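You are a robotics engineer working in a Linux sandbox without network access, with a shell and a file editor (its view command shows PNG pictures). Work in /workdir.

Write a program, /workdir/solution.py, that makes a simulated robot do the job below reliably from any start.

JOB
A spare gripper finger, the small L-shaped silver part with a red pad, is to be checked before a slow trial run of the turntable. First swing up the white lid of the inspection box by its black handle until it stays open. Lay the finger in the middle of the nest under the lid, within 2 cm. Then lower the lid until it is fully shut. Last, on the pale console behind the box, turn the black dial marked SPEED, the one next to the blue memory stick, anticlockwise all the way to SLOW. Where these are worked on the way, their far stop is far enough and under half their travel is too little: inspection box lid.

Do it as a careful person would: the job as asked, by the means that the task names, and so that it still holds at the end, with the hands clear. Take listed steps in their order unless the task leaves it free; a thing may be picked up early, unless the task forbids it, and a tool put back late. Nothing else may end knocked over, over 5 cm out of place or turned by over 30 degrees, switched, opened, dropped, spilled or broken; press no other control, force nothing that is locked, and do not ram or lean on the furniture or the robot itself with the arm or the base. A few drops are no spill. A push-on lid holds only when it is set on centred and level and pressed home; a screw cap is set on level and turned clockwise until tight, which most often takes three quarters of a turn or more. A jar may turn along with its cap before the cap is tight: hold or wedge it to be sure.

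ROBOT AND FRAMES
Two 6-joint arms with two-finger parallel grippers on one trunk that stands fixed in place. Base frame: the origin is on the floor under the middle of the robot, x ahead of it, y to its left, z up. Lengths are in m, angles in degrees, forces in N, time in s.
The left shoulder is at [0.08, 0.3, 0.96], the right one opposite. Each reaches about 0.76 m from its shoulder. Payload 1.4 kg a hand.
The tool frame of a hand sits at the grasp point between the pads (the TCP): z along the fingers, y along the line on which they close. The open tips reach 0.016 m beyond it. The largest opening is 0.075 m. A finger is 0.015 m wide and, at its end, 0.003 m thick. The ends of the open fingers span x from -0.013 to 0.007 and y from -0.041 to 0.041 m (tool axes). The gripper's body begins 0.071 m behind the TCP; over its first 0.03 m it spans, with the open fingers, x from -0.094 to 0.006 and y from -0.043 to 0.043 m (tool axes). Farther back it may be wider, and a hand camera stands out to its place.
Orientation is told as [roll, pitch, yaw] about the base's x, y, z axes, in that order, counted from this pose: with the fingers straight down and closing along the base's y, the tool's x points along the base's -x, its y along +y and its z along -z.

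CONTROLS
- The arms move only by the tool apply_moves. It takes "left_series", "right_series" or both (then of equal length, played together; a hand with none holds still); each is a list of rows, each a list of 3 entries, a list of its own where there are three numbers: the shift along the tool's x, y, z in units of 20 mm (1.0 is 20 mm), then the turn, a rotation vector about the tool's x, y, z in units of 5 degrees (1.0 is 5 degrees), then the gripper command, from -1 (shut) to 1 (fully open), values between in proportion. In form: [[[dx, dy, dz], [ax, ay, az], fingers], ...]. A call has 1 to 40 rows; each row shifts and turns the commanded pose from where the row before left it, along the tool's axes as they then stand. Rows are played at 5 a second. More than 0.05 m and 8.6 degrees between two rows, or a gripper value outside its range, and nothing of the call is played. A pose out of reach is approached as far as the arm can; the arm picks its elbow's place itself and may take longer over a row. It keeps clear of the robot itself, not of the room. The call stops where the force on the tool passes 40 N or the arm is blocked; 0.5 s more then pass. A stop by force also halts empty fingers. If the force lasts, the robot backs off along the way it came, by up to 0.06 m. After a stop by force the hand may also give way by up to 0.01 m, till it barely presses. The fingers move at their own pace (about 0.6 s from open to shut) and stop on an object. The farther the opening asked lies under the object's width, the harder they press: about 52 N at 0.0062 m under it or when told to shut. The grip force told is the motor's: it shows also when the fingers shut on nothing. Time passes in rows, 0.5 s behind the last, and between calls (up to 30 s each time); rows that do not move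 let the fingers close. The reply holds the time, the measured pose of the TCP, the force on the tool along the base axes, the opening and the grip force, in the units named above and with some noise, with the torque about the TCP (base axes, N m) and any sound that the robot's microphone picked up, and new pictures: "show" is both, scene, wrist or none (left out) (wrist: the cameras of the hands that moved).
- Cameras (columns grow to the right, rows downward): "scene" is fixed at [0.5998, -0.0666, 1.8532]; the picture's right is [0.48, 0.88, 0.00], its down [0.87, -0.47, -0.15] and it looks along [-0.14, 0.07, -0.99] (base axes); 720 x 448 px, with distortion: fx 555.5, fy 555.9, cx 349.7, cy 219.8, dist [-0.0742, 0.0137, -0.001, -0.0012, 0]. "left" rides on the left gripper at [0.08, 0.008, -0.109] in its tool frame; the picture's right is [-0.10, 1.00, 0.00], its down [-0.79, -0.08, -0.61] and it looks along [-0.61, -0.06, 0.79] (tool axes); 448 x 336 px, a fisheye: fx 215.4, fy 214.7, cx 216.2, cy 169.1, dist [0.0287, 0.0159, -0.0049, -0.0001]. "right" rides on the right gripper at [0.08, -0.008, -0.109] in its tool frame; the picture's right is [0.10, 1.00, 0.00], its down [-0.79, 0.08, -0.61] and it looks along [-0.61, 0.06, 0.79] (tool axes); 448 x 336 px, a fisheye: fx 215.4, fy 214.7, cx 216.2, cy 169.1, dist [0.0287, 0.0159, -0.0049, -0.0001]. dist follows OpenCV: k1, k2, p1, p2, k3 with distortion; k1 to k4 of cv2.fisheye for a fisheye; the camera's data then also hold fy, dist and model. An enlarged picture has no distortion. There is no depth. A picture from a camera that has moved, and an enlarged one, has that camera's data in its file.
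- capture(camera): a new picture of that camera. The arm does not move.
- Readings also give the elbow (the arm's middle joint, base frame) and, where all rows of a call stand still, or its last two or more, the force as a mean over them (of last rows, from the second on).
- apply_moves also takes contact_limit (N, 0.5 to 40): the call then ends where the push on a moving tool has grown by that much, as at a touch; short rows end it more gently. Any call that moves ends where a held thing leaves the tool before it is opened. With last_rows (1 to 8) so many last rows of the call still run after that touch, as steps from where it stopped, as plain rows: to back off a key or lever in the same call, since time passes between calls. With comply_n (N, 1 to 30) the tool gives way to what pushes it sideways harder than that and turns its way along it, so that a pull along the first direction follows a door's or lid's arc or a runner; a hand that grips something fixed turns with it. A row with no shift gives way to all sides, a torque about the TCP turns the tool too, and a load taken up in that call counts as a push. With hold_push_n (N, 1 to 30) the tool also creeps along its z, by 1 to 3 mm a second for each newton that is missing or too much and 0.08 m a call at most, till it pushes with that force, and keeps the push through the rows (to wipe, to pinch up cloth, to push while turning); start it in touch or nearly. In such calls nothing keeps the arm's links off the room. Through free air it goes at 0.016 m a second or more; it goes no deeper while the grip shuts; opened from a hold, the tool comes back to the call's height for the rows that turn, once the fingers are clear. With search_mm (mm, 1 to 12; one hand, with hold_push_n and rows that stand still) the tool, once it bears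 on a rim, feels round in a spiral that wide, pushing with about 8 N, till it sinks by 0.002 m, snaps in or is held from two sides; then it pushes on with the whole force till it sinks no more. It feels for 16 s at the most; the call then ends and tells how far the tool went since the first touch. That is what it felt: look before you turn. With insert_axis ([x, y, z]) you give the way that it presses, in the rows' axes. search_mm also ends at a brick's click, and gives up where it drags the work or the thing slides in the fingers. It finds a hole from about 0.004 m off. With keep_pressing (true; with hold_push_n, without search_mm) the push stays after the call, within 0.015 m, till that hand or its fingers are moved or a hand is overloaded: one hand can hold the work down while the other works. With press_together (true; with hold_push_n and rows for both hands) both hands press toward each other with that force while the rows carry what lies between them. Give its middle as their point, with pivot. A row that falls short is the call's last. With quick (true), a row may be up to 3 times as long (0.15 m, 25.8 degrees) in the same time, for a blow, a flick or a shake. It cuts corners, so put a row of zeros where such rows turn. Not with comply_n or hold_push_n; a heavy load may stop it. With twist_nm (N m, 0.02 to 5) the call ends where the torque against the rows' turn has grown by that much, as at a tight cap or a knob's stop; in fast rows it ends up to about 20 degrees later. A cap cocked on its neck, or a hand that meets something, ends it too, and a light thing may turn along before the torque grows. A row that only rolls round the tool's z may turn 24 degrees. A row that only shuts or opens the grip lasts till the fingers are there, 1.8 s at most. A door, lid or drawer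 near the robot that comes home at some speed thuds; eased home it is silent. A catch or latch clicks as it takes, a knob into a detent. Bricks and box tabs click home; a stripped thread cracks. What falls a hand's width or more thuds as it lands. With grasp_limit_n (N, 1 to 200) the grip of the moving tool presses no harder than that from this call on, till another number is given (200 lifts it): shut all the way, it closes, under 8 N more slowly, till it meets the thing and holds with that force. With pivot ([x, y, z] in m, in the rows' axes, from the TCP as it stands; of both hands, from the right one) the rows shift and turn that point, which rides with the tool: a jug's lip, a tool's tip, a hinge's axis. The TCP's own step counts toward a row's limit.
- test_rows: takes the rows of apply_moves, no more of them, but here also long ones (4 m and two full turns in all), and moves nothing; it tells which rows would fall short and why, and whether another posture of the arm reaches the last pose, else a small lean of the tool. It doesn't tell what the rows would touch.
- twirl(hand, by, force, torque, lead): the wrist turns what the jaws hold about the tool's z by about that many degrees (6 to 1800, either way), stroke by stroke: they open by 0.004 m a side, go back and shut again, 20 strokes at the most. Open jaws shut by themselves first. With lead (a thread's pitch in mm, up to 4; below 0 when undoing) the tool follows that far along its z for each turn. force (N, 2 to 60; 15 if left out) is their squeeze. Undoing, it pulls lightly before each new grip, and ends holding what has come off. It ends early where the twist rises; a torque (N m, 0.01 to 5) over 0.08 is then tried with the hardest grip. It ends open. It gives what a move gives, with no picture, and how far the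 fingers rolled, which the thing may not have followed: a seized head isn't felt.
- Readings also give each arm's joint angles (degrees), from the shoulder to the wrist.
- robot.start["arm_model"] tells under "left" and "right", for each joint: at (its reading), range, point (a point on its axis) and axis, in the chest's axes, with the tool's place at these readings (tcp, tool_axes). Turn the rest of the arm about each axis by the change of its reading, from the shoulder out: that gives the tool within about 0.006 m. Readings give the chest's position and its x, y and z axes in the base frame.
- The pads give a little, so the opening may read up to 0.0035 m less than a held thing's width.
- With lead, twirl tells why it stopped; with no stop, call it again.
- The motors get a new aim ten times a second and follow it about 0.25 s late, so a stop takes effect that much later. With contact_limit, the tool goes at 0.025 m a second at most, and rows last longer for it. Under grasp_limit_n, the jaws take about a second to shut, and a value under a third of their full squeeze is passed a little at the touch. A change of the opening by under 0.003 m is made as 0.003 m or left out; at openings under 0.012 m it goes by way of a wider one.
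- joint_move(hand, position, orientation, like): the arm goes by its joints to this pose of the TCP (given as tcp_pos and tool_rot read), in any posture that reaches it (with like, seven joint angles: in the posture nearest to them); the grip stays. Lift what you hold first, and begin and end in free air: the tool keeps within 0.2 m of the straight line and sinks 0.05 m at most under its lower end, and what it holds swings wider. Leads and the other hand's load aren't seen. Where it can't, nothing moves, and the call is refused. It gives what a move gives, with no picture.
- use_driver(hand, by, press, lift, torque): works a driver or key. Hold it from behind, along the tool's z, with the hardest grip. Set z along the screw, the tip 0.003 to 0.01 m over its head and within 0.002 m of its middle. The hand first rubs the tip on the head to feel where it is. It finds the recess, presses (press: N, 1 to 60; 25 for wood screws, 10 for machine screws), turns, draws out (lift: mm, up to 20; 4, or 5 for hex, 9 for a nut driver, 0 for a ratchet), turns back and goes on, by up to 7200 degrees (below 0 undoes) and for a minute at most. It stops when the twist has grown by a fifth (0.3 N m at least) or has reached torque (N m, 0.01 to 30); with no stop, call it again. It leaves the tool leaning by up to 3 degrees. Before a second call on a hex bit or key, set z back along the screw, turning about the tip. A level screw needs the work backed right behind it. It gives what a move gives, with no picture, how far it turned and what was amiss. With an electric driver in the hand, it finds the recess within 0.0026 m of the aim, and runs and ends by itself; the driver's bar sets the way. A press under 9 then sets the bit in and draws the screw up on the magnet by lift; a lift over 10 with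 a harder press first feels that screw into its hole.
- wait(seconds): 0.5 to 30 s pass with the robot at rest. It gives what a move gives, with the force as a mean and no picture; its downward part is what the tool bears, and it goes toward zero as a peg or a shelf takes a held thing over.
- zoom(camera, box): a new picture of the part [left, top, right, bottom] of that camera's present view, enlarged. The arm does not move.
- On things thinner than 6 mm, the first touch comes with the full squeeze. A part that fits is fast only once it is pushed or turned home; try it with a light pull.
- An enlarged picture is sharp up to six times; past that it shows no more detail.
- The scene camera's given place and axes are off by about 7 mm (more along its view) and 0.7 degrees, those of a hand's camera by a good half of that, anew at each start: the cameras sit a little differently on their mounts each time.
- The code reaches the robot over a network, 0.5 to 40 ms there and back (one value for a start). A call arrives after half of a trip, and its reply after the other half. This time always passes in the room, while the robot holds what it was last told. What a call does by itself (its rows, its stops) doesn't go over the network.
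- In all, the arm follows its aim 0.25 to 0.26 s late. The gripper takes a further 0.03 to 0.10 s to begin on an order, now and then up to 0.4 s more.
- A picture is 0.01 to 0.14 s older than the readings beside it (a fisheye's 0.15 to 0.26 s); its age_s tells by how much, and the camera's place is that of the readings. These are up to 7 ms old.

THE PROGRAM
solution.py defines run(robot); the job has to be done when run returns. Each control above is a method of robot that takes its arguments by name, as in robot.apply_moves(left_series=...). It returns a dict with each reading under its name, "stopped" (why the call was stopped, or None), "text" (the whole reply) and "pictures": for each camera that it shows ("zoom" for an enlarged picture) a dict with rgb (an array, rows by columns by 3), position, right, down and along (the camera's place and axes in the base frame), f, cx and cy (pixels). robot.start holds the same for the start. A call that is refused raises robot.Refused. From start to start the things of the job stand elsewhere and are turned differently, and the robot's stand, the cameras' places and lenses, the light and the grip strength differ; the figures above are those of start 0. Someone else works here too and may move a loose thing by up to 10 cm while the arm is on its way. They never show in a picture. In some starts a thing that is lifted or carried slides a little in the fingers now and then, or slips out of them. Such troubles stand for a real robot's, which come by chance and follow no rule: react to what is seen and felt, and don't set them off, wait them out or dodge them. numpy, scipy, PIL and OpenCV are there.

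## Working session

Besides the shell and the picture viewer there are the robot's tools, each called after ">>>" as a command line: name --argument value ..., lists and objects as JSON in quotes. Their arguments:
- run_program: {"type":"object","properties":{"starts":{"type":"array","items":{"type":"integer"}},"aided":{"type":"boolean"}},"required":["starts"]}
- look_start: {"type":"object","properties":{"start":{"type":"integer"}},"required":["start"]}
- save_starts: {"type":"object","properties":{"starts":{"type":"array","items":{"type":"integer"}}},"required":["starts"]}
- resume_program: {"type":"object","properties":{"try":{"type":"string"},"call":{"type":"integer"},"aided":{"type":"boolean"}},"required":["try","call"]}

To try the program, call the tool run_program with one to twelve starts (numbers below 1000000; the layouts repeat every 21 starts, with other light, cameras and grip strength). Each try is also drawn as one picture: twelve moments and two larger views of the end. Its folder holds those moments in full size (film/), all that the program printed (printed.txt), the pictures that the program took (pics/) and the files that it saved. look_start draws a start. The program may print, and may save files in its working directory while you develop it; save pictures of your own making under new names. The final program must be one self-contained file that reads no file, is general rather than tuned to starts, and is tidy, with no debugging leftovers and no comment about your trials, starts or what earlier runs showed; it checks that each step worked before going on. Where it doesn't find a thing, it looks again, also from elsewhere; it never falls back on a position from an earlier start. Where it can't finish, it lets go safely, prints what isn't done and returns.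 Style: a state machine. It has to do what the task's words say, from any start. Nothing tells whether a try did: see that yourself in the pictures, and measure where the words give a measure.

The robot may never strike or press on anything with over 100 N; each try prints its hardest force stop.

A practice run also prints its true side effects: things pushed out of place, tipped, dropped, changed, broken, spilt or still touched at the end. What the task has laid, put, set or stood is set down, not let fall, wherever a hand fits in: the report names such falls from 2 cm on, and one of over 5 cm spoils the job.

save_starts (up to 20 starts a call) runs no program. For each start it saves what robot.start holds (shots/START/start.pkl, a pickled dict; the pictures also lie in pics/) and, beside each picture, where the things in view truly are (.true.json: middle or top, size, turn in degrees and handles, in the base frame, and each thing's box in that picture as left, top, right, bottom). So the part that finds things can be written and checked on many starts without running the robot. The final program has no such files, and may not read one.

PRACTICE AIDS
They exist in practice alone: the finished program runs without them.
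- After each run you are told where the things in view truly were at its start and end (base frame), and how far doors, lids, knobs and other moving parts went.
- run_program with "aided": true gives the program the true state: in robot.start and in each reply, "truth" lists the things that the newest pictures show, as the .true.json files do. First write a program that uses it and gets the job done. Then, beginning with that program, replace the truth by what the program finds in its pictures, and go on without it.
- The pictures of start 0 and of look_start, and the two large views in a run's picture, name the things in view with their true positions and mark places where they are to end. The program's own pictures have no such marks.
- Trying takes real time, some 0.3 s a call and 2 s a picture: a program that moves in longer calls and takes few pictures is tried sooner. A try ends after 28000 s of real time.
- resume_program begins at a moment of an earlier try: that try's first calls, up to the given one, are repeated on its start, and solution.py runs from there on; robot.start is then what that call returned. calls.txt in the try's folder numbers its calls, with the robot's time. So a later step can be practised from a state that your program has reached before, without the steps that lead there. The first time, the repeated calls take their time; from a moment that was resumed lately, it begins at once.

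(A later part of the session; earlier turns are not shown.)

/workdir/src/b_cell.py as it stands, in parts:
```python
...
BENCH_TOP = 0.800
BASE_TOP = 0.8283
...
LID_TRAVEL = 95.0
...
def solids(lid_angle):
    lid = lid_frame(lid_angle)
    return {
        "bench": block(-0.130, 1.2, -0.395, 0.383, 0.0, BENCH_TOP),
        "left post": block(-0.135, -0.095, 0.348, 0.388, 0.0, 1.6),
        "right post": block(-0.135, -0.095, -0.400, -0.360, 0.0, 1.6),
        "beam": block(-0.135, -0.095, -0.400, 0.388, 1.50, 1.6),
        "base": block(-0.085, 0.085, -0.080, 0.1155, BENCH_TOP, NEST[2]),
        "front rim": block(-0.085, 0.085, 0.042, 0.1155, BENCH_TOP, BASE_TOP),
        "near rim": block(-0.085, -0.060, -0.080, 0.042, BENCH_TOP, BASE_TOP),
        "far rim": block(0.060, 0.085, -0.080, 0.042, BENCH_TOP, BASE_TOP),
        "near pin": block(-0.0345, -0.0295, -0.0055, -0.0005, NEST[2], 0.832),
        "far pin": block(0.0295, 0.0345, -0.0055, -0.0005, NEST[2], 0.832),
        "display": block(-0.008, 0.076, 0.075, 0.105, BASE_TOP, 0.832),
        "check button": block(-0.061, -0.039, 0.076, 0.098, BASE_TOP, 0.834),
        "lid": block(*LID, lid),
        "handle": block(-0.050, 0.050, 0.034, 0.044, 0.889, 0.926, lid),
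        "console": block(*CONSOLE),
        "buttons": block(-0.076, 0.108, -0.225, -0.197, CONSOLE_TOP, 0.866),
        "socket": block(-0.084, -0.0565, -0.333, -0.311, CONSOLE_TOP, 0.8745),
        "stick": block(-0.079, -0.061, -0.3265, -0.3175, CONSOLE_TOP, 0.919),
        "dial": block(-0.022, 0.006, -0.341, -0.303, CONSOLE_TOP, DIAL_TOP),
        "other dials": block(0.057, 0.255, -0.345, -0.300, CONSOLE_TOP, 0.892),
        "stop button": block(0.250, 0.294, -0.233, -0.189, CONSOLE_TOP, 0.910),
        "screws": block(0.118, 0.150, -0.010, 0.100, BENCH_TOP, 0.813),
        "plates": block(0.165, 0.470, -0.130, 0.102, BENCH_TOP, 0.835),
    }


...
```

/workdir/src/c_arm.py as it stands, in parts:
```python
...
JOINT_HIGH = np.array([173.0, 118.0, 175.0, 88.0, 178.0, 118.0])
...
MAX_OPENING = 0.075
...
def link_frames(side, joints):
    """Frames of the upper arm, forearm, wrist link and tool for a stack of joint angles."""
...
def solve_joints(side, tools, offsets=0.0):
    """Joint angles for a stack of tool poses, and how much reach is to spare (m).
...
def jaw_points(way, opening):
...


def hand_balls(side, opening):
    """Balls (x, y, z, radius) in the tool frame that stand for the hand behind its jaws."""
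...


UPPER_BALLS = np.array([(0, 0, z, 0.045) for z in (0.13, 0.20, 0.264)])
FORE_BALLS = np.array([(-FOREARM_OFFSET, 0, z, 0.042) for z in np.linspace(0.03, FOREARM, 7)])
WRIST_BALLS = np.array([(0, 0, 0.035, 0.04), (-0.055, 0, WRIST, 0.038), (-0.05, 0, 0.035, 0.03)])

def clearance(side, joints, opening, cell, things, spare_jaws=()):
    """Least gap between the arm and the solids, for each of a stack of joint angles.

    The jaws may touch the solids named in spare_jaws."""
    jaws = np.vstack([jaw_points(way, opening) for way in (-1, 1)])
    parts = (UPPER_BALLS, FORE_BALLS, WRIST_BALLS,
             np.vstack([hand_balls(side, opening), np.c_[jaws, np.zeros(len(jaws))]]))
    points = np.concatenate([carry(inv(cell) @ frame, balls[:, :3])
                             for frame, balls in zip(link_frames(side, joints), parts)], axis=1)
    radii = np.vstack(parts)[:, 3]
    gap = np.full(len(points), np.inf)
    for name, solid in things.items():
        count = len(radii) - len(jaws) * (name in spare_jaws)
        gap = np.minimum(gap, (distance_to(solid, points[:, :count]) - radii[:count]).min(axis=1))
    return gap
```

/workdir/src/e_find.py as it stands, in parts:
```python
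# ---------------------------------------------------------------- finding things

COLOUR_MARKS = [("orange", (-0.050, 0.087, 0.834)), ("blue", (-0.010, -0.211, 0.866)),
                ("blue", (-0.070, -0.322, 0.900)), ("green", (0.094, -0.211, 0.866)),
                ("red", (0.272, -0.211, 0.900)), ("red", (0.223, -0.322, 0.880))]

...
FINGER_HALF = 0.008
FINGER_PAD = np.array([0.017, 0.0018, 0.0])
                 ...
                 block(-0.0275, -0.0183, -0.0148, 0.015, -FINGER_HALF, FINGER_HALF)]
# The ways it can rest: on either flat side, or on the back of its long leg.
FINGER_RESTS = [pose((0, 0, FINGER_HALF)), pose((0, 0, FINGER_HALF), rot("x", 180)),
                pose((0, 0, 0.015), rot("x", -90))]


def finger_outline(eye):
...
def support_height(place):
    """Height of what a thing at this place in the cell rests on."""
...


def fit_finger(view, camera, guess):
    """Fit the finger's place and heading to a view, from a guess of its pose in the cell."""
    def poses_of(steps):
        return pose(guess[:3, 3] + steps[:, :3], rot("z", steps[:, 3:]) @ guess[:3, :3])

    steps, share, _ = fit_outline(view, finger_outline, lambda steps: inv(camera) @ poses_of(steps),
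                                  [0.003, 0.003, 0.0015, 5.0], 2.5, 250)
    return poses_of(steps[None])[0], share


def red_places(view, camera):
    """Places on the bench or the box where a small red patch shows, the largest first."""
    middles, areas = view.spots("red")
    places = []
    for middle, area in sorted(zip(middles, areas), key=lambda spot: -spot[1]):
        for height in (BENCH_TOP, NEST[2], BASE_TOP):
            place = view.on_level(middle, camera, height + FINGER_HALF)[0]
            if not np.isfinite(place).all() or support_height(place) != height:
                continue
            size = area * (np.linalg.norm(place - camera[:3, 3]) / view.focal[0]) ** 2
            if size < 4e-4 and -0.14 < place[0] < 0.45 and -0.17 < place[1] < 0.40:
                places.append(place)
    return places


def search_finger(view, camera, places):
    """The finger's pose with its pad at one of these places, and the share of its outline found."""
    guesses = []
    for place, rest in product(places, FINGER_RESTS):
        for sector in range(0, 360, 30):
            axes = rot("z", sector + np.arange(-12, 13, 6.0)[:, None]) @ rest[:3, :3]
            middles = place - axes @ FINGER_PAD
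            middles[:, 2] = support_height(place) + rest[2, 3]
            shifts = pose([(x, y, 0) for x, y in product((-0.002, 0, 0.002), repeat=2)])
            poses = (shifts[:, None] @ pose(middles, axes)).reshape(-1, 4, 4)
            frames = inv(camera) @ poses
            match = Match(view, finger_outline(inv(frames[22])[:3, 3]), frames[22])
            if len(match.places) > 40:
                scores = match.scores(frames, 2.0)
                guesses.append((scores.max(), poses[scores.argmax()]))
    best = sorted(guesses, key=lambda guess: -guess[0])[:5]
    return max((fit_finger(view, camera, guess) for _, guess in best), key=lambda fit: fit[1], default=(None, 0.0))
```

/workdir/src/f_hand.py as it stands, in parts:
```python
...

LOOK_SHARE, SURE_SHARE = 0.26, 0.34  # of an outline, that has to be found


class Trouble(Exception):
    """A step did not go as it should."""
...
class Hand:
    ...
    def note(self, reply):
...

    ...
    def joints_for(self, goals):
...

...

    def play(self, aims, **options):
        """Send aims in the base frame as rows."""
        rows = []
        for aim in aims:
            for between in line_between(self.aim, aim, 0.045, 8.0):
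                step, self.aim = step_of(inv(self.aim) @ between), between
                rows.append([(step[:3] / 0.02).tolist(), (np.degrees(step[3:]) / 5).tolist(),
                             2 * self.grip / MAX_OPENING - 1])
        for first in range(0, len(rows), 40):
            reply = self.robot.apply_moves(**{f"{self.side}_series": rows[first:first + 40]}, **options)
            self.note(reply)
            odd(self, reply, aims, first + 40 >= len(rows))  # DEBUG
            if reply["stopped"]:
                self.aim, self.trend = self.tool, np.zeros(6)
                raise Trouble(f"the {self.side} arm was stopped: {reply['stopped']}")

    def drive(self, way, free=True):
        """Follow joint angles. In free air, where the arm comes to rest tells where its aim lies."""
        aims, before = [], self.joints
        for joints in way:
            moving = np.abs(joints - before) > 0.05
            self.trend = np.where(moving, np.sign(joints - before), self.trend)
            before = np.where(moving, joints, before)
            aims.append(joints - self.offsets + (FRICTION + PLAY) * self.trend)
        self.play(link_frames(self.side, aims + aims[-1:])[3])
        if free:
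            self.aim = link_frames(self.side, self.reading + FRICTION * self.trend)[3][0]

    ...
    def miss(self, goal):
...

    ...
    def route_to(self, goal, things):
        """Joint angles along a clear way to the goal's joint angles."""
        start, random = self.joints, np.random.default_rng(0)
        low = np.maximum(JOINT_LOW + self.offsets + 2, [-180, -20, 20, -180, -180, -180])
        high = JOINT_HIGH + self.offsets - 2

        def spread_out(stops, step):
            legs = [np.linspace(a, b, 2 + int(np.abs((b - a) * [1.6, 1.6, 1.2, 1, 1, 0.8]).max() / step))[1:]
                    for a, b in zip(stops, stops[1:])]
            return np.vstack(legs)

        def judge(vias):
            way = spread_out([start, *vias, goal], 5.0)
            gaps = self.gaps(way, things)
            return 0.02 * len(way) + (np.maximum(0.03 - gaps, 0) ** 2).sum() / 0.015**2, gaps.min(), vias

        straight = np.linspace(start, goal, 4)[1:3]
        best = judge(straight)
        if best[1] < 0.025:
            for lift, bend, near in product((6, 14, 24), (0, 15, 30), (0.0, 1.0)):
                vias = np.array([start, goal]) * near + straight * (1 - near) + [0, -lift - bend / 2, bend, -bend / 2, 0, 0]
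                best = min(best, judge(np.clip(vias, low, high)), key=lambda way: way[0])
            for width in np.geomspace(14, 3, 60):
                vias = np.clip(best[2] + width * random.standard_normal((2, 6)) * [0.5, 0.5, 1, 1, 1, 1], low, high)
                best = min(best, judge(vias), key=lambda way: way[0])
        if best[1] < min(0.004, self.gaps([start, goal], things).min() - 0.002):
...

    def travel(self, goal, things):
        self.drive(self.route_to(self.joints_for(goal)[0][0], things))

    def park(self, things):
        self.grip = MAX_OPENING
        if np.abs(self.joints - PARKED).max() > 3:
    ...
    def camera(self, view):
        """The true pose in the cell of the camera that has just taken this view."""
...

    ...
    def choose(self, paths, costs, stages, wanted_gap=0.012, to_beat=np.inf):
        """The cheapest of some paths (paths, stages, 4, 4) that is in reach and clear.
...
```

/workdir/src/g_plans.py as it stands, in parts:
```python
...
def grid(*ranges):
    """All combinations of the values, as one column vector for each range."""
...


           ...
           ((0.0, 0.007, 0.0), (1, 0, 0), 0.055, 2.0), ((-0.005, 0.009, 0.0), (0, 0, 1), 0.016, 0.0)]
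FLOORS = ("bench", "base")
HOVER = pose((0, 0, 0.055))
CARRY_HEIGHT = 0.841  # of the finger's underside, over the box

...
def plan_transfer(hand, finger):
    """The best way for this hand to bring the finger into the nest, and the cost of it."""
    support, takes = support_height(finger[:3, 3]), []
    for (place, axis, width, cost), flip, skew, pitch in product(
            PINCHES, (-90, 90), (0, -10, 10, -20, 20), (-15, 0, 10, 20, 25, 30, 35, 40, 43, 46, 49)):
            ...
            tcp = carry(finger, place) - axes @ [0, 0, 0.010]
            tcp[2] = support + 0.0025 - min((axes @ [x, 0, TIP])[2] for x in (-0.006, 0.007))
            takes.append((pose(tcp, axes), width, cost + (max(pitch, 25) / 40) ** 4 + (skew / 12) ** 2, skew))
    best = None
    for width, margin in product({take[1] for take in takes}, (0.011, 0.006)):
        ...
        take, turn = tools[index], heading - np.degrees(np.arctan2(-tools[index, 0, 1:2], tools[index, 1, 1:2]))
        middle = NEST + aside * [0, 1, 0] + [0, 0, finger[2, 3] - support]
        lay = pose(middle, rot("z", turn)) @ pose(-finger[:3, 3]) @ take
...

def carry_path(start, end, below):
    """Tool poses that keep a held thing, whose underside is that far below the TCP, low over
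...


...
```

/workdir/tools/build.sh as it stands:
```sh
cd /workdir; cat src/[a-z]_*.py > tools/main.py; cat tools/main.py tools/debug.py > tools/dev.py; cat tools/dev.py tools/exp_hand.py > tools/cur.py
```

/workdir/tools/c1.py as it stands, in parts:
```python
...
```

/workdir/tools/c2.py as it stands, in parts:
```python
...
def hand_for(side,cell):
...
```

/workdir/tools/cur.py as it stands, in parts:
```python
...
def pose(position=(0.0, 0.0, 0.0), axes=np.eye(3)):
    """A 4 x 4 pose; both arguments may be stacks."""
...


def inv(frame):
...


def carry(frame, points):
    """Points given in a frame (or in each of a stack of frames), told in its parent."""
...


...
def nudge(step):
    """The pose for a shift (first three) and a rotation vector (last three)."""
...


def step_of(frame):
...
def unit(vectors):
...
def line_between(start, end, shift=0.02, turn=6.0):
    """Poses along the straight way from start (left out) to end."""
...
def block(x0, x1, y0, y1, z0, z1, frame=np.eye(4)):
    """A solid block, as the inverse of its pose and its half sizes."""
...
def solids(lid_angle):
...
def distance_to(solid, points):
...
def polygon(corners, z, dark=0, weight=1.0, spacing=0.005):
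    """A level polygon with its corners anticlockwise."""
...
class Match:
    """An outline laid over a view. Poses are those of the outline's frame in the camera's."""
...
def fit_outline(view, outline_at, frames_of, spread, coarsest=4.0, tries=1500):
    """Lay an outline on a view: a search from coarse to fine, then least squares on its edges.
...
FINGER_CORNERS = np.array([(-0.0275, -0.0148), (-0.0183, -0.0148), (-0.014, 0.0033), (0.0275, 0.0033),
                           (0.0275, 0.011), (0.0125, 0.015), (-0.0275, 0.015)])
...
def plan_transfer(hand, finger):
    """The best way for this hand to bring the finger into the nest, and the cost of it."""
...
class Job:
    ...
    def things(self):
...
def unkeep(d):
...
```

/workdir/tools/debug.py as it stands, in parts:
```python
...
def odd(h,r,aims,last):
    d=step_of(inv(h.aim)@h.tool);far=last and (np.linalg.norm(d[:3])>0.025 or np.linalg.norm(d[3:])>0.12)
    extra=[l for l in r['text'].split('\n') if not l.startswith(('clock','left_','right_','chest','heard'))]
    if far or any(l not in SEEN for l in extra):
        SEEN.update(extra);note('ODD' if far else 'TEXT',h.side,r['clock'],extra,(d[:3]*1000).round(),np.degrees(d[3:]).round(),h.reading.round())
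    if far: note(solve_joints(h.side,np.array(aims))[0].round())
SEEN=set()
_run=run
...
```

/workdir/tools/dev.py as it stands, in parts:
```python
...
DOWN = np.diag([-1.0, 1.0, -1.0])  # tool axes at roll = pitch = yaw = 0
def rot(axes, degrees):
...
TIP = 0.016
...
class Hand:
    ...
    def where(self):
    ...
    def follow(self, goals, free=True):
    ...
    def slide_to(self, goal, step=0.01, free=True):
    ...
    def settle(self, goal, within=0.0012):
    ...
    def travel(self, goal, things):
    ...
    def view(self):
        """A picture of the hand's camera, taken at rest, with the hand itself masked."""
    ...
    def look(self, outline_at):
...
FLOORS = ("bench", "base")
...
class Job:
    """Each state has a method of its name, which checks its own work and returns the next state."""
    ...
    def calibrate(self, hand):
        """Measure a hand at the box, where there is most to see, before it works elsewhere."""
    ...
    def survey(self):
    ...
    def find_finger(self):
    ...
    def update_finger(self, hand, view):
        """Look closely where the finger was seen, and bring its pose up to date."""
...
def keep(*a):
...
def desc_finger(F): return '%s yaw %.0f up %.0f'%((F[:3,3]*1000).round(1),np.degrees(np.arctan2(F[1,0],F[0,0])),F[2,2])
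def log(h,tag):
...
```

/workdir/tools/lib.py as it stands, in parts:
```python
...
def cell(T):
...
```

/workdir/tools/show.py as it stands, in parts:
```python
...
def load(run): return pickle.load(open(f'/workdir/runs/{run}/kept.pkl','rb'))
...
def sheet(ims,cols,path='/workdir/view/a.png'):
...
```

```bash
cd /workdir && python3 - <<'EOF'
p='src/c_arm.py';s=open(p).read()
a=s.index('def clearance(')
s=s[:a]+'''TRUNK = block(-0.2, 0.10, -0.38, 0.38, 0.0, 1.3)
OTHER_ARM = {"left": block(0.0, 0.38, -0.37, -0.23, 0.85, 1.3), "right": block(0.0, 0.38, 0.23, 0.37, 0.85, 1.3)}


def clearance(side, joints, opening, cell, things, spare_jaws=()):
    """Least gap between the arm and the solids or the robot itself, for each of a stack of joint
    angles. The jaws may touch the solids named in spare_jaws."""
    jaws = np.vstack([jaw_points(way, opening) for way in (-1, 1)])
    parts = (UPPER_BALLS, FORE_BALLS, WRIST_BALLS,
             np.vstack([hand_balls(side, opening), np.c_[jaws, np.zeros(len(jaws))]]))
    points = np.concatenate([carry(frame, balls[:, :3]) for frame, balls in zip(link_frames(side, joints), parts)], axis=1)
    radii, wrist = np.vstack(parts)[:, 3], len(UPPER_BALLS) + len(FORE_BALLS)
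    gaps = [distance_to(OTHER_ARM[side], points) - radii, (distance_to(TRUNK, points) - radii)[:, wrist:]]
    points = carry(inv(cell), points)
    for name, solid in things.items():
        gaps.append((distance_to(solid, points) - radii)[:, :len(radii) - len(jaws) * (name in spare_jaws)])
    return np.hstack(gaps).min(axis=1)


'''
open(p,'w').write(s)
p='src/f_hand.py';s=open(p).read()
a=s.index('    def play(');b=s.index('    def drive(')
s=s[:a]+'''    def play(self, aims, **options):
        """Send aims in the base frame as rows, and check that the hand has kept up with them."""
        rows, ends = [], [self.aim]
        for aim in aims:
            for end in line_between(ends[-1], aim, 0.045, 8.0):
                step = step_of(inv(ends[-1]) @ end)
                rows.append([(step[:3] / 0.02).tolist(), (np.degrees(step[3:]) / 5).tolist(),
                             2 * self.grip / MAX_OPENING - 1])
                ends.append(end)
        for first in range(0, len(rows), 40):
            reply = self.robot.apply_moves(**{f"{self.side}_series": rows[first:first + 40]}, **options)
            self.note(reply)
            self.aim = ends[min(first + 40, len(rows))]
            odd(self, reply, aims, first + 40 >= len(rows))  # DEBUG
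            behind = np.linalg.norm(step_of(inv(self.aim) @ self.tool) * [1, 1, 1, 0.1, 0.1, 0.1])
            if reply["stopped"] or "out of reach" in reply["text"]:
                self.aim, self.trend = self.tool, np.zeros(6)
                if reply["stopped"] or behind > 0.02:
                    raise Trouble(f"the {self.side} arm stopped short ({reply['stopped'] or 'out of reach'})")
                return

'''+s[b:]
s=s.replace('''        high = JOINT_HIGH + self.offsets - 2
''','''        high = np.minimum(JOINT_HIGH + self.offsets - 2, [180, 180, 135, 180, 180, 180])
''')
s=s.replace('''        self.drive(self.route_to(self.joints_for(goal)[0][0], things))
''','''        self.drive(self.route_to(self.joints_for(goal)[0][0], things))
        if self.miss(goal) > 0.015:
            raise Trouble(f"something is in the {self.side} arm's way")
''')
open(p,'w').write(s)
p='tools/debug.py';s=open(p).read()
s=s.replace("'chest','heard'))]","'chest','heard')) and 'joints allow' not in l]")
s=s.replace("    if far: note(solve_joints(h.side,np.array(aims))[0].round())\n","    if far: note(solve_joints(h.side,np.array(aims))[0].round()[::6])\n")
open(p,'w').write(s)
EOF
sh tools/build.sh; cat > tools/map.py <<'EOF'
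from c2 import *
for n in sys.argv[1]:
    h=hand_for('left',CELLS[n]);print(n,'x:',np.arange(-0.10,0.27,0.03).round(2))
    for y in (0.05,0.09,0.12,0.134,0.14,0.15,0.18,0.24,0.30,0.35):
        row=[]
        for x in np.arange(-0.10,0.27,0.03):
            f=pose((x,y,0.808));S=solids(95)
            P=carry(f,np.c_[FINGER_CORNERS,np.zeros(7)])
            if min(distance_to(S[k],P).min() for k in('base','screws','plates','left post'))<0: row.append('   . ');continue
            p,c=plan_transfer(h,f);row.append('  -- ' if p is None else '%4.1f%s'%(min(c,99),{30:' ',12:'l',55:'L'}[round(p.width*1e3)]))
        print('%.3f'%y,''.join(row),flush=True)
EOF
cd tools; export OMP_NUM_THREADS=1 OPENBLAS_NUM_THREADS=1; (timeout 550 python3 map.py ab > /tmp/m1.txt &  timeout 550 python3 map.py ef > /tmp/m2.txt; wait); cat /tmp/m1.txt /tmp/m2.txt
```

```text
a x: [-0.1  -0.07 -0.04 -0.01  0.02  0.05  0.08  0.11  0.14  0.17  0.2   0.23  0.26]
0.050    .    .    .    .    .    .    .    .    .    .    .    .    . 
0.090    .    .    .    .    .    .    .    .    .    .    .    .    . 
0.120  2.2  4.0    .    .    .    .    .    .   --   --   --   --   -- 
0.134  2.2  4.0  5.1L 5.5L 5.6l 5.6l 5.6l 5.6l 4.1   --   --   --   -- 
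0.140  2.2  4.0  4.3l 4.3l 4.3l 4.3l 4.3l 5.0l 3.9   --   --   --   -- 
0.150  2.2  3.2  3.5l 3.5l 3.5l 3.5l 3.5l 4.4l 3.8   --   --   --   -- 
0.180  2.2  2.2  2.2  2.2  2.2  2.2  2.2  2.2  2.8   --   --   --   -- 
0.240  2.2  2.2  2.2  2.2  2.2  2.2  2.2  2.2  2.7  4.3   --   --   -- 
0.300  5.4L 5.4L 4.0  2.9  2.2  2.2  2.2  2.2  2.7  4.0   --   --   -- 
0.350    .    .   --  6.1L 7.9L  --   --   --   --   --   --   --   -- 
b x: [-0.1  -0.07 -0.04 -0.01  0.02  0.05  0.08  0.11  0.14  0.17  0.2   0.23  0.26]
0.050    .    .    .    .    .    .    .    .    .    .    .    .    . 
0.090    .    .    .    .    .    .    .    .    .    .    .    .    . 
0.120  2.1  3.7    .    .    .    .    .    .  7.2l  --   --   --   -- 
0.134  2.1  3.7  5.1L 5.2l 5.2l 5.2l 5.3l 5.0l 3.7   --   --   --   -- 
0.140  2.1  3.7  4.0l 4.0l 4.0l 4.0l 4.1l 4.7l 2.8   --   --   --   -- 
0.150  2.1  3.1l 3.1l 3.1l 3.1l 3.1l 3.5l 4.2l 2.8   --   --   --   -- 
0.180  2.1  2.1  2.1  2.1  2.1  2.1  2.1  2.1  2.3  4.5   --   --   -- 
0.240  2.1  2.1  2.1  2.1  2.1  2.1  2.1  2.1  2.3  3.9   --   --   -- 
0.300  5.4L 5.4L 3.8  2.1  2.1  2.1  2.1  2.1  2.3  4.8   --   --   -- 
0.350    .    .   --  6.1L 7.9L 9.9L 9.0  6.6  5.5   --   --   --   -- 
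e x: [-0.1  -0.07 -0.04 -0.01  0.02  0.05  0.08  0.11  0.14  0.17  0.2   0.23  0.26]
0.050    .    .    .    .    .    .    .    .    .    .    .    .    . 
0.090    .    .    .    .    .    .    .    .    .    .    .    .    . 
0.120  3.4  4.1    .    .    .    .    .    .   --   --   --   --   -- 
0.134  3.4  4.1  6.1l 6.1l 6.1l 6.1l 6.7l  --   --   --   --   --   -- 
0.140  3.4  4.1  4.8l 4.8l 4.8l 4.8l 5.5l10.7   --   --   --   --   -- 
0.150  3.4  3.5  4.1l 4.1l 4.1l 4.1l 4.9l 6.1   --   --   --   --   -- 
0.180  3.4  3.4  3.4  3.4  3.4  3.4  3.4  3.9   --   --   --   --   -- 
0.240  3.4  3.4  3.4  3.4  3.4  3.4  3.4  4.1   --   --   --   --   -- 
0.300  5.4L 6.0L 4.6  3.6  3.4  3.4  3.5  4.9   --   --   --   --   -- 
0.350    .    .   --  8.3L  --  8.8  6.6   --   --   --   --   --   -- 
f x: [-0.1  -0.07 -0.04 -0.01  0.02  0.05  0.08  0.11  0.14  0.17  0.2   0.23  0.26]
0.050    .    .    .    .    .    .    .    .    .    .    .    .    . 
0.090    .    .    .    .    .    .    .    .    .    .    .    .    . 
0.120  0.7  3.3    .    .    .    .    .    .  3.6l 4.7l 5.2l 6.3l 7.8l
0.134  0.7  3.3  4.1L 4.1L 4.1L 4.1L 4.1L 3.0l 1.7  2.0  3.4l 3.9l 4.7l
0.140  0.7  3.3  3.7l 3.7l 3.7l 3.7l 3.7l 3.0l 0.7  1.0  2.2  3.2  4.3l
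0.150  0.7  2.4  3.0l 3.0l 3.0l 3.0l 3.0l 3.0l 0.7  0.7  0.9  1.6  2.8 
0.180  0.7  0.7  0.7  0.7  0.7  0.7  0.7  0.7  0.7  0.7  0.9  1.3  1.9 
0.240  0.7  0.7  0.7  0.7  0.7  0.7  0.7  0.7  0.7  0.9  1.2  1.6  2.4 
0.300  5.4L 5.3l 2.6  0.7  0.7  0.7  0.7  0.7  0.9  1.2  1.6  2.3  4.0 
0.350    .    .  7.3L 4.7L 3.7  3.4  1.5  0.9  1.2  1.6  2.3  3.6   -- 
```

```bash
cd /workdir && cat > tools/e4.py <<'EOF'

def drag_pose(spot,heading,pitch,roll):
    axes=rot('z',heading)@rot('y',-pitch)@DOWN@rot('z',roll)
    tips=np.array([(x,y,TIP) for x in(-0.006,0.007) for y in(-0.004,0.004)])@axes.T
    return pose(spot-np.r_[tips.mean(axis=0)[:2],tips[:,2].min()],axes)
def _run(robot):
    job=Job(robot);job.survey();job.find_finger();h=job.hands[0];job.calibrate(h)
    for name,local,press in (('top',(-0.018,0.008,0.008),0.006),('hook',(-0.008,-0.009,0.0),0.003)):
        h.grip=0.0
        g=drag_pose(carry(job.finger,local),0,64,80)
        print(name,'gap',h.gaps(h.joints_for(g)[0],solids(0),0.0,FLOORS),h.joints_for(g))
        h.travel(pose((0,0,0.03))@g,job.things())
        job.update_finger(h,h.look(job.outline))
        g=drag_pose(carry(job.finger,local),0,64,80)
        h.settle(pose((0,0,0.03))@g)
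        h.slide_to(pose((0,0,-press))@g,0.004,free=False);log(h,'down')
        keep('pic',h.view())
        h.follow(pose([(-d,0,-press) for d in np.linspace(0.003,0.04,12)])@g,free=False);log(h,'dragged')
        keep('pic',h.view())
        h.slide_to(pose((0,0,0.04))@h.where());log(h,'up')
        print('before',desc_finger(job.finger));job.find_finger();print('after',desc_finger(job.finger))
EOF
cat tools/dev.py tools/e4.py > solution.py
```

```text
(no output)
```

>>> run_program --starts '[218]'

```text
start 218: the program ran to its end; ended at 85 s after 38 calls; force stops 0; side effects: none; picture: runs/018_start218/film.png
truly, at the start (base frame, m): inspection box lid middle [0.59, 0.066, 0.874], turned to -0.0 degrees (shut 0.0, open 95.0); gripper finger middle [0.745, 0.294, 0.808], turned -90.0 degrees; speed dial middle [0.582, -0.256, 0.872], turned to 50.0 degrees (shut 0.0, open 100.0); check button middle [0.54, 0.153, 0.831], slid to -0.0 (shut 0.0, open 0.003); memory stick middle [0.52, -0.256, 0.89], turned -180.0 degrees; save button middle [0.528, -0.145, 0.863], slid to -0.0 (shut 0.0, open 0.003); reset button middle [0.58, -0.145, 0.863], slid to -0.0 (shut 0.0, open 0.003); direction dial middle [0.664, -0.256, 0.872], turned to 0.0 degrees (shut 0.0, open 90.0); home button middle [0.632, -0.145, 0.863], slid to -0.0 (shut 0.0, open 0.003); socket screw middle [0.722, 0.145, 0.805], turned 68.0 degrees; socket screw middle [0.728, 0.078, 0.805], turned -112.0 degrees; start button middle [0.684, -0.145, 0.863], slid to -0.0 (shut 0.0, open 0.003); mode dial middle [0.741, -0.256, 0.872], turned to 0.0 degrees (shut 0.0, open 90.0)
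truly, at the end (base frame, m): inspection box lid middle [0.59, 0.066, 0.874], turned to -0.0 degrees (shut 0.0, open 95.0); gripper finger middle [0.713, 0.295, 0.808], turned -93.0 degrees; speed dial middle [0.582, -0.256, 0.872], turned to 50.0 degrees (shut 0.0, open 100.0); memory stick middle [0.52, -0.256, 0.89], turned -180.0 degrees; save button middle [0.528, -0.145, 0.863], slid to -0.0 (shut 0.0, open 0.003); check button middle [0.54, 0.153, 0.831], slid to -0.0 (shut 0.0, open 0.003); reset button middle [0.58, -0.145, 0.863], slid to -0.0 (shut 0.0, open 0.003); home button middle [0.632, -0.145, 0.863], slid to -0.0 (shut 0.0, open 0.003); direction dial middle [0.664, -0.256, 0.872], turned to 0.0 degrees (shut 0.0, open 90.0); start button middle [0.684, -0.145, 0.863], slid to -0.0 (shut 0.0, open 0.003)
truly, parts that move: inspection box lid turns from 0 (shut) to 95 (open) degrees: -0 at the start, -0 to -0 on the way, -0 at the end; speed dial turns from 0 (shut) to 100 (open) degrees: 50 at the start, 50 to 50 on the way, 50 at the end; check button slides from 0 (shut) to 3 (open) mm: -0 at the start, -0 to -0 on the way, -0 at the end; save button slides from 0 (shut) to 3 (open) mm: -0 at the start, -0 to -0 on the way, -0 at the end; reset button slides from 0 (shut) to 3 (open) mm: -0 at the start, -0 to -0 on the way, -0 at the end; direction dial turns from 0 (shut) to 90 (open) degrees: 0 at the start, 0 to 0 on the way, 0 at the end; home button slides from 0 (shut) to 3 (open) mm: -0 at the start, -0 to -0 on the way, -0 at the end; start button slides from 0 (shut) to 3 (open) mm: -0 at the start, -0 to -0 on the way, -0 at the end
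top gap [0.01730036] (array([[  4.86572223,  59.97316082,  80.86490174, -24.75358442,  94.44870222, -77.82533002]]), array([0.08596475]))
before [155.5 228.5 807.9] yaw 1 up 1
after [151.9 228.9 808.4] yaw 1 up 1
hook gap [0.00069437] (array([[  6.6366182 ,  62.74559738,  77.0665056 , -23.65325636,  96.09258943, -77.01584563]]), array([0.0767509]))
before [152.4 229.  808. ] yaw 1 up 1
after [122.9 229.6 808.1] yaw -2 up 1
```

```bash
cd /workdir && cut -c1-220 runs/018_start218/log.txt; cd tools; python3 - <<'EOF'
from show import *
sheet([unkeep(k[1]).rgb for k in load('018_start218') if k[0]=='pic'],2)
EOF
```

```text
  scene share 0.56
   tile [0.06 0.2  0.8 ] share 0.48 [154.5 228.5 808.1] yaw 0 up 1
   look left moved [ 9.1 -3.4  5.5] dq [-0.1  0.1 -0.4 -1.6 -0.4  1.4] share [0.45, 0.46] mount 0.44
   look left moved [ 0.5 -0.5  0.4] dq [-0.   0.  -0.4 -1.7 -0.4  1.5] share [0.55] mount 0.44
   close share 0.40 [155.5 228.5 807.9] yaw 1 up 1
   down t 37.5 at [124.8 234.7 826.7] hd -67 pitch 10 aim-tool [ -2.  -2. -11.] F [-3.6, 0.1, 2.5] T [0.03, 0.04, 0.0] open 0.0 gf 41.3 []
   dragged t 41.7 at [ 84.  236.  821.7] hd -68 pitch 9 aim-tool [-0. -1.  7.] F [4.5, 0.0, -2.5] T [0.04, 0.06, -0.02] open 0.0 gf 41.3 []
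   up t 44.6 at [ 84.5 236.  863.5] hd -68 pitch 9 aim-tool [-1. -1.  5.] F [3.8, 0.7, -1.9] T [-0.02, -0.07, -0.03] open 0.0 gf 41.1 []
   tile [0.16 0.22 0.8 ] share 0.49 [151.9 228.9 808.4] yaw 1 up 1
   look left moved [0. 0. 0.] dq [-0.   0.  -0.4 -1.7 -0.4  1.5] share [0.0] mount 0.44
   close share 0.45 [152.4 229.  808. ] yaw 1 up 1
   down t 70.3 at [132.8 218.1 824.1] hd -67 pitch 9 aim-tool [ -3.   2. -13.] F [-5.5, 0.6, 3.4] T [0.02, 0.09, 0.0] open 0.0 gf 43.3 []
   dragged t 74.5 at [ 94.9 220.4 826.2] hd -67 pitch 9 aim-tool [-4. -2. -2.] F [4.7, -0.9, -2.6] T [0.02, 0.0, -0.09] open 0.0 gf 43.9 []
   up t 77.4 at [ 94.9 221.1 867.1] hd -66 pitch 9 aim-tool [ 2. -2. 10.] F [0.0, -0.2, -2.9] T [0.02, -0.06, -0.01] open 0.0 gf 44.1 []
   tile [0.16 0.22 0.8 ] share 0.50 [122.9 229.6 808.1] yaw -2 up 1
```

View /workdir/view/a.png

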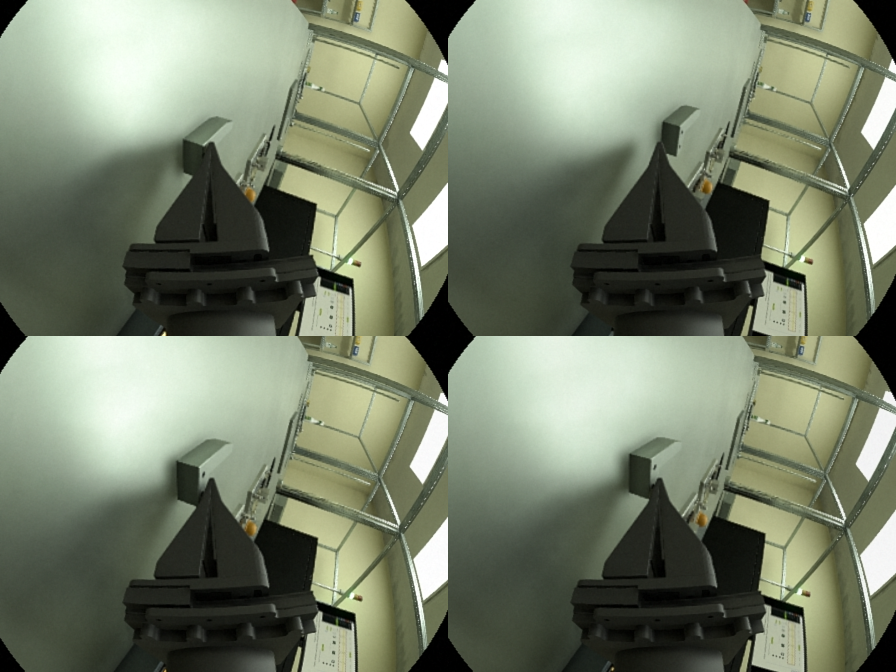

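```bash
cd /workdir && python3 - <<'EOF'
p='src/b_cell.py';s=open(p).read()
s=s.replace('"display": block(-0.008, 0.076, 0.075, 0.105, BASE_TOP, 0.832)','"display": block(-0.008, 0.076, 0.075, 0.105, BASE_TOP, 0.8305)')
open(p,'w').write(s)

p='src/e_find.py';s=open(p).read()
s=s.replace('''# The ways it can rest: on either flat side, or on the back of its long leg.
FINGER_RESTS = [pose((0, 0, FINGER_HALF)), pose((0, 0, FINGER_HALF), rot("x", 180)),
                pose((0, 0, 0.015), rot("x", -90))]
''','''FINGER_RIM = np.vstack([polygon(FINGER_CORNERS, z, spacing=0.002)[:, :3] for z in (-FINGER_HALF, FINGER_HALF)])
# The ways it can rest: on either flat side, on the back of its long leg, on the ends of both legs
# and on the back of its foot.
FINGER_RESTS = [np.eye(3), rot("x", 180), rot("x", -90), rot("zx", (-21.5, 90)), rot("y", -90)]


def underside(finger):
    return carry(finger, FINGER_RIM)[:, 2].min()
''')
a=s.index('def fit_finger(');b=s.index('def red_places')
s=s[:a]+'''def fit_finger(view, camera, guess, leaning=False):
    """Fit the finger's pose to a view, from a guess of it in the cell. Returns the pose and the
    share of its outline found. Only if it may be leaning on something can it tilt and rise freely."""
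    def poses_of(steps):
        return pose(guess[:3, 3]) @ nudge(steps) @ pose(axes=guess[:3, :3])

    spread = [0.005, 0.005, 0.005, 0.3, 0.3, 0.15] if leaning else [0.003, 0.003, 0.0015, 0.02, 0.02, 0.09]
    steps, share, _ = fit_outline(view, finger_outline, lambda steps: inv(camera) @ poses_of(steps), spread, 2.5,
                                  1200 if leaning else 250)
    return poses_of(steps), share


'''+s[b:]
a=s.index('def search_finger(')
s=s[:a]+'''def search_finger(view, camera, places):
    """The finger's pose with its pad at one of these places, and the share of its outline found."""
    guesses, shifts = [], pose([(x, y, 0) for x, y in product((-0.002, 0, 0.002), repeat=2)])
    for place, rest in product(places, FINGER_RESTS):
        height = support_height(place) - underside(pose(axes=rest))
        pad = place + (place - camera[:3, 3]) * (height + rest[2] @ FINGER_PAD - place[2]) / (place - camera[:3, 3])[2]
        for sector in range(0, 360, 30):
            axes = rot("z", sector + np.arange(-12, 13, 6.0)[:, None]) @ rest
            poses = (shifts[:, None] @ pose(pad - axes @ FINGER_PAD, axes)).reshape(-1, 4, 4)
            frames = inv(camera) @ poses
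            match = Match(view, finger_outline(inv(frames[22])[:3, 3]), frames[22])
            if len(match.places) > 40:
                scores = match.scores(frames, 2.0)
                guesses.append((scores.max(), poses[scores.argmax()]))
    best = [guess for _, guess in sorted(guesses, key=lambda guess: -guess[0])[:6]]
    finger, share = max((fit_finger(view, camera, guess) for guess in best), key=lambda fit: fit[1], default=(None, 0.0))
    if share < SURE_SHARE:
        leaning = [fit_finger(view, camera, guess, leaning=True) for guess in best]
        finger, share = max([(finger, share)] + [(fit, found - 0.05) for fit, found in leaning], key=lambda fit: fit[1])
    return finger, share


'''
s=s.replace('''# ---------------------------------------------------------------- finding things
''','''# ---------------------------------------------------------------- finding things

# How much of an outline has to be found for a fit to count, and for it to be beyond doubt.
FAIR_SHARE, SURE_SHARE = 0.26, 0.34
''')
open(p,'w').write(s)

p='src/f_hand.py';s=open(p).read()
s=s.replace('LOOK_SHARE, SURE_SHARE = 0.26, 0.34  # of an outline, that has to be found\n\n','').replace('LOOK_SHARE','FAIR_SHARE')
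open(p,'w').write(s)

p='src/g_plans.py';s=open(p).read()
s=s.replace('''    support, takes = support_height(finger[:3, 3]), []
''','''    bottom, takes = underside(finger), []
''')
s=s.replace('''            tcp[2] = support + 0.0025 - min((axes @ [x, 0, TIP])[2] for x in (-0.006, 0.007))
            takes.append((pose(tcp, axes), width, cost + (max(pitch, 25) / 40) ** 4 + (skew / 12) ** 2, skew))
''','''            tcp[2] = max(bottom + 0.003, carry(finger, place)[2] - 0.005) - carry(pose(axes=axes), TIP_CORNERS)[:, 2].min()
            cost += (max(pitch, 25) / 40) ** 4 + (skew / 12) ** 2 + (closing[2] / 0.3) ** 2
            takes.append((pose(tcp, axes), width, cost, skew))
''')
s=s.replace("[0, 0, finger[2, 3] - support]","[0, 0, finger[2, 3] - bottom]")
s=s.replace('''FLOORS = ("bench", "base")
''','''TIP_CORNERS = np.array([(x, y, TIP) for x in (-0.006, 0.007) for y in (-0.004, 0.004)])
FLOORS = ("bench", "base")
''')
s=s.replace('''def carry_path(''','''EASY_PLACE = np.array([0.05, 0.22])


def plan_draw(hand, finger):
    """How the shut jaws best come down behind the finger and sweep it along the bench toward a
    place where it is easy to take. Returns the tool's poses at both ends, and the cost."""
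    stroke = np.r_[EASY_PLACE - finger[:2, 3], 0.0]
    way, across = unit(stroke), unit(np.cross([0, 0, 1], stroke))
    heading, pitch, roll, aside, behind = grid(range(-60, 61, 15), range(22, 71, 4), (-90, -70, -45, 0, 45, 70, 90),
                                               np.linspace(-0.01, 0.01, 5), (0.012, 0.004))
    rim = carry(finger, FINGER_RIM) - finger[:3, 3]
    rear = np.where(np.abs(rim @ across - aside) < 0.008, rim @ way, 0.03).min(axis=1, keepdims=True)
    axes = rot("z", heading) @ rot("y", -pitch) @ DOWN @ rot("z", roll)
    tips = carry(pose(axes=axes), TIP_CORNERS)
    places = finger[:3, 3] + aside * across + (rear - behind) * way - tips.mean(axis=1)
    places[:, 2] = BENCH_TOP + np.interp(pitch[:, 0], (50, 70), (0.005, 0.011)) - tips[:, :, 2].min(axis=1)
    starts = pose(places, axes)
    ends = pose(way * min(np.linalg.norm(stroke) + 0.01, 0.10)) @ starts
    costs = (pitch / 50) ** 2 + (aside / 0.01) ** 2 + (heading / 60) ** 2 + (roll / 120) ** 2 + 3 * (behind < 0.01)
    stages = [(solids(LID_TRAVEL), 0.0, FLOORS)] * 4
    index, cost = hand.choose(np.stack([DRAW_HOVER @ starts, starts, (starts + ends) / 2, ends], axis=1), costs[:, 0], stages, 0.008)
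    return (None if index is None else (starts[index], ends[index])), cost


def carry_path(''')
s=s.replace('''HOVER = pose((0, 0, 0.055))
''','''HOVER, DRAW_HOVER = pose((0, 0, 0.055)), pose((0, 0, 0.035))
''')
open(p,'w').write(s)
EOF
sh tools/build.sh; cat > tools/map2.py <<'EOF'
from c2 import *
for R in FINGER_RESTS: print(underside(pose(axes=R)).round(4),np.sort(carry(pose(axes=R),np.c_[FINGER_CORNERS,np.zeros(7)])[:,2])[:2].round(4))
for n in sys.argv[1]:
    h=hand_for('left',CELLS[n]);X=np.r_[-0.1,-0.05,0.0,0.05,0.1,0.14,0.17,0.2,0.22,0.24,0.255];print(n,'x:',X.round(2))
    for y in (0.12,0.134,0.15,0.18,0.24,0.30,0.35):
        row=[]
        for x in X:
            f=pose((x,y,0.808));S=solids(95)
            P=carry(f,np.c_[FINGER_CORNERS,np.zeros(7)])
            if min(distance_to(S[k],P).min() for k in('base','screws','plates','left post'))<0: row.append('     .  ');continue
            p,c=plan_draw(h,f);row.append('    --  ' if p is None else ' %4.1f/%2.0f'%(min(c,99),np.degrees(np.arccos(-p[0][2,2]))))
        print('%.3f'%y,''.join(row),flush=True)
EOF
cd tools; export OMP_NUM_THREADS=1 OPENBLAS_NUM_THREADS=1; time (timeout 550 python3 map2.py ab > /tmp/m1.txt &  timeout 550 python3 map2.py ef > /tmp/m2.txt; wait); cat /tmp/m1.txt /tmp/m2.txt
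```

```text
-0.008 [0. 0.]
-0.008 [-0. -0.]
-0.015 [-0.015 -0.015]
-0.0067 [-0.0071 -0.007 ]
-0.0275 [-0.0275 -0.0275]
a x: [-0.1  -0.05  0.    0.05  0.1   0.14  0.17  0.2   0.22  0.24  0.26]
0.120   0.3/22     .       .       .       .    2.3/54  4.0/66  4.6/66  7.1/66    --      --  
0.134   0.2/22  2.8/30  2.5/30  1.6/34  1.0/42  1.3/50  2.0/58  2.6/62  4.6/66    --      --  
0.150   0.2/22  0.5/22  0.6/30  0.5/34  0.8/42  1.3/50  1.8/54  2.4/62  4.2/66    --      --  
0.180   0.2/22  0.2/22  0.2/22  0.4/30  0.8/42  1.3/50  1.8/54  2.4/62  3.6/62  8.2/70    --  
0.240   0.2/22  0.2/22  0.2/22  0.4/30  1.0/46  1.5/58  2.0/62  2.7/58  3.1/66  5.3/70    --  
0.300   0.5/26  1.0/30  0.7/34  0.4/26  0.8/42  1.3/54  1.9/62  3.9/70    --      --      --  
0.350      .    3.6/54  1.7/50  1.1/30  1.4/46  1.6/54  2.1/66  5.3/70    --      --      --  
b x: [-0.1  -0.05  0.    0.05  0.1   0.14  0.17  0.2   0.22  0.24  0.26]
0.120   0.3/22     .       .       .       .    2.2/50  4.0/54  4.4/62  5.7/66  8.9/66    --  
0.134   0.2/22  2.8/30  2.5/30  1.6/34  0.9/42  1.2/46  1.8/54  2.4/62  3.7/62  8.5/66    --  
0.150   0.2/22  0.5/22  0.6/30  0.4/30  0.8/42  1.2/46  1.7/58  2.4/62  3.5/62  8.0/66    --  
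0.180   0.2/22  0.2/22  0.2/22  0.4/30  0.7/42  1.2/50  1.7/62  2.2/62  3.2/62  5.8/66    --  
0.240   0.2/22  0.2/22  0.2/22  0.4/30  1.0/46  1.5/58  1.9/62  2.7/62  3.1/66  4.8/70    --  
0.300   0.5/26  1.0/30  0.6/30  0.4/26  0.8/42  1.3/54  1.9/62  4.1/70    --      --      --  
0.350      .    3.1/38  1.7/50  1.1/34  1.1/42  1.5/58  2.1/66  6.0/70    --      --      --  
-0.008 [0. 0.]
-0.008 [-0. -0.]
-0.015 [-0.015 -0.015]
-0.0067 [-0.0071 -0.007 ]
-0.0275 [-0.0275 -0.0275]
e x: [-0.1  -0.05  0.    0.05  0.1   0.14  0.17  0.2   0.22  0.24  0.26]
0.120   0.3/22     .       .       .       .    3.5/66  7.7/66    --      --      --      --  
0.134   0.2/22  3.0/34  3.1/38  1.8/46  1.5/50  2.3/62  6.2/66    --      --      --      --  
0.150   0.2/22  0.6/26  0.9/38  0.7/42  1.2/50  1.9/58  3.3/62    --      --      --      --  
0.180   0.2/22  0.4/30  0.5/34  0.7/42  1.2/50  1.9/62  3.2/62  8.5/66    --      --      --  
0.240   0.2/22  0.4/30  0.5/34  0.7/42  1.7/62  3.3/70  3.1/66  8.6/70    --      --      --  
0.300   0.5/26  1.0/30  0.8/38  0.8/42  1.5/58  2.8/70    --      --      --      --      --  
0.350      .    3.6/54  1.7/50  1.2/38  1.7/58  3.8/70    --      --      --      --      --  
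f x: [-0.1  -0.05  0.    0.05  0.1   0.14  0.17  0.2   0.22  0.24  0.26]
0.120   0.3/22     .       .       .       .    0.5/22  2.6/46  2.9/42  2.8/30  3.0/34  2.9/46
0.134   0.2/22  2.6/22  2.2/22  1.2/22  0.3/22  0.2/22  0.4/30  0.5/34  0.6/38  0.8/42  1.1/50
0.150   0.2/22  0.5/22  0.4/22  0.2/22  0.2/22  0.2/22  0.4/30  0.6/34  0.7/42  0.8/42  1.0/46
0.180   0.2/22  0.2/22  0.2/22  0.2/22  0.2/22  0.3/26  0.5/30  0.6/38  0.8/42  1.0/46  1.1/42
0.240   0.2/22  0.2/22  0.2/22  0.2/22  0.3/26  0.5/34  0.6/34  0.8/42  1.0/46  1.2/50  1.4/50
0.300   0.6/34  1.0/30  0.3/22  0.3/22  0.3/22  0.6/34  0.8/42  1.1/50  1.3/54  1.5/58  1.7/58
0.350      .    3.1/38  1.4/26  0.3/22  0.5/30  0.7/38  1.0/46  1.3/54  1.5/54  1.8/62  2.1/66
real	1m18.542s
user	2m26.459s
sys	0m4.509s
```

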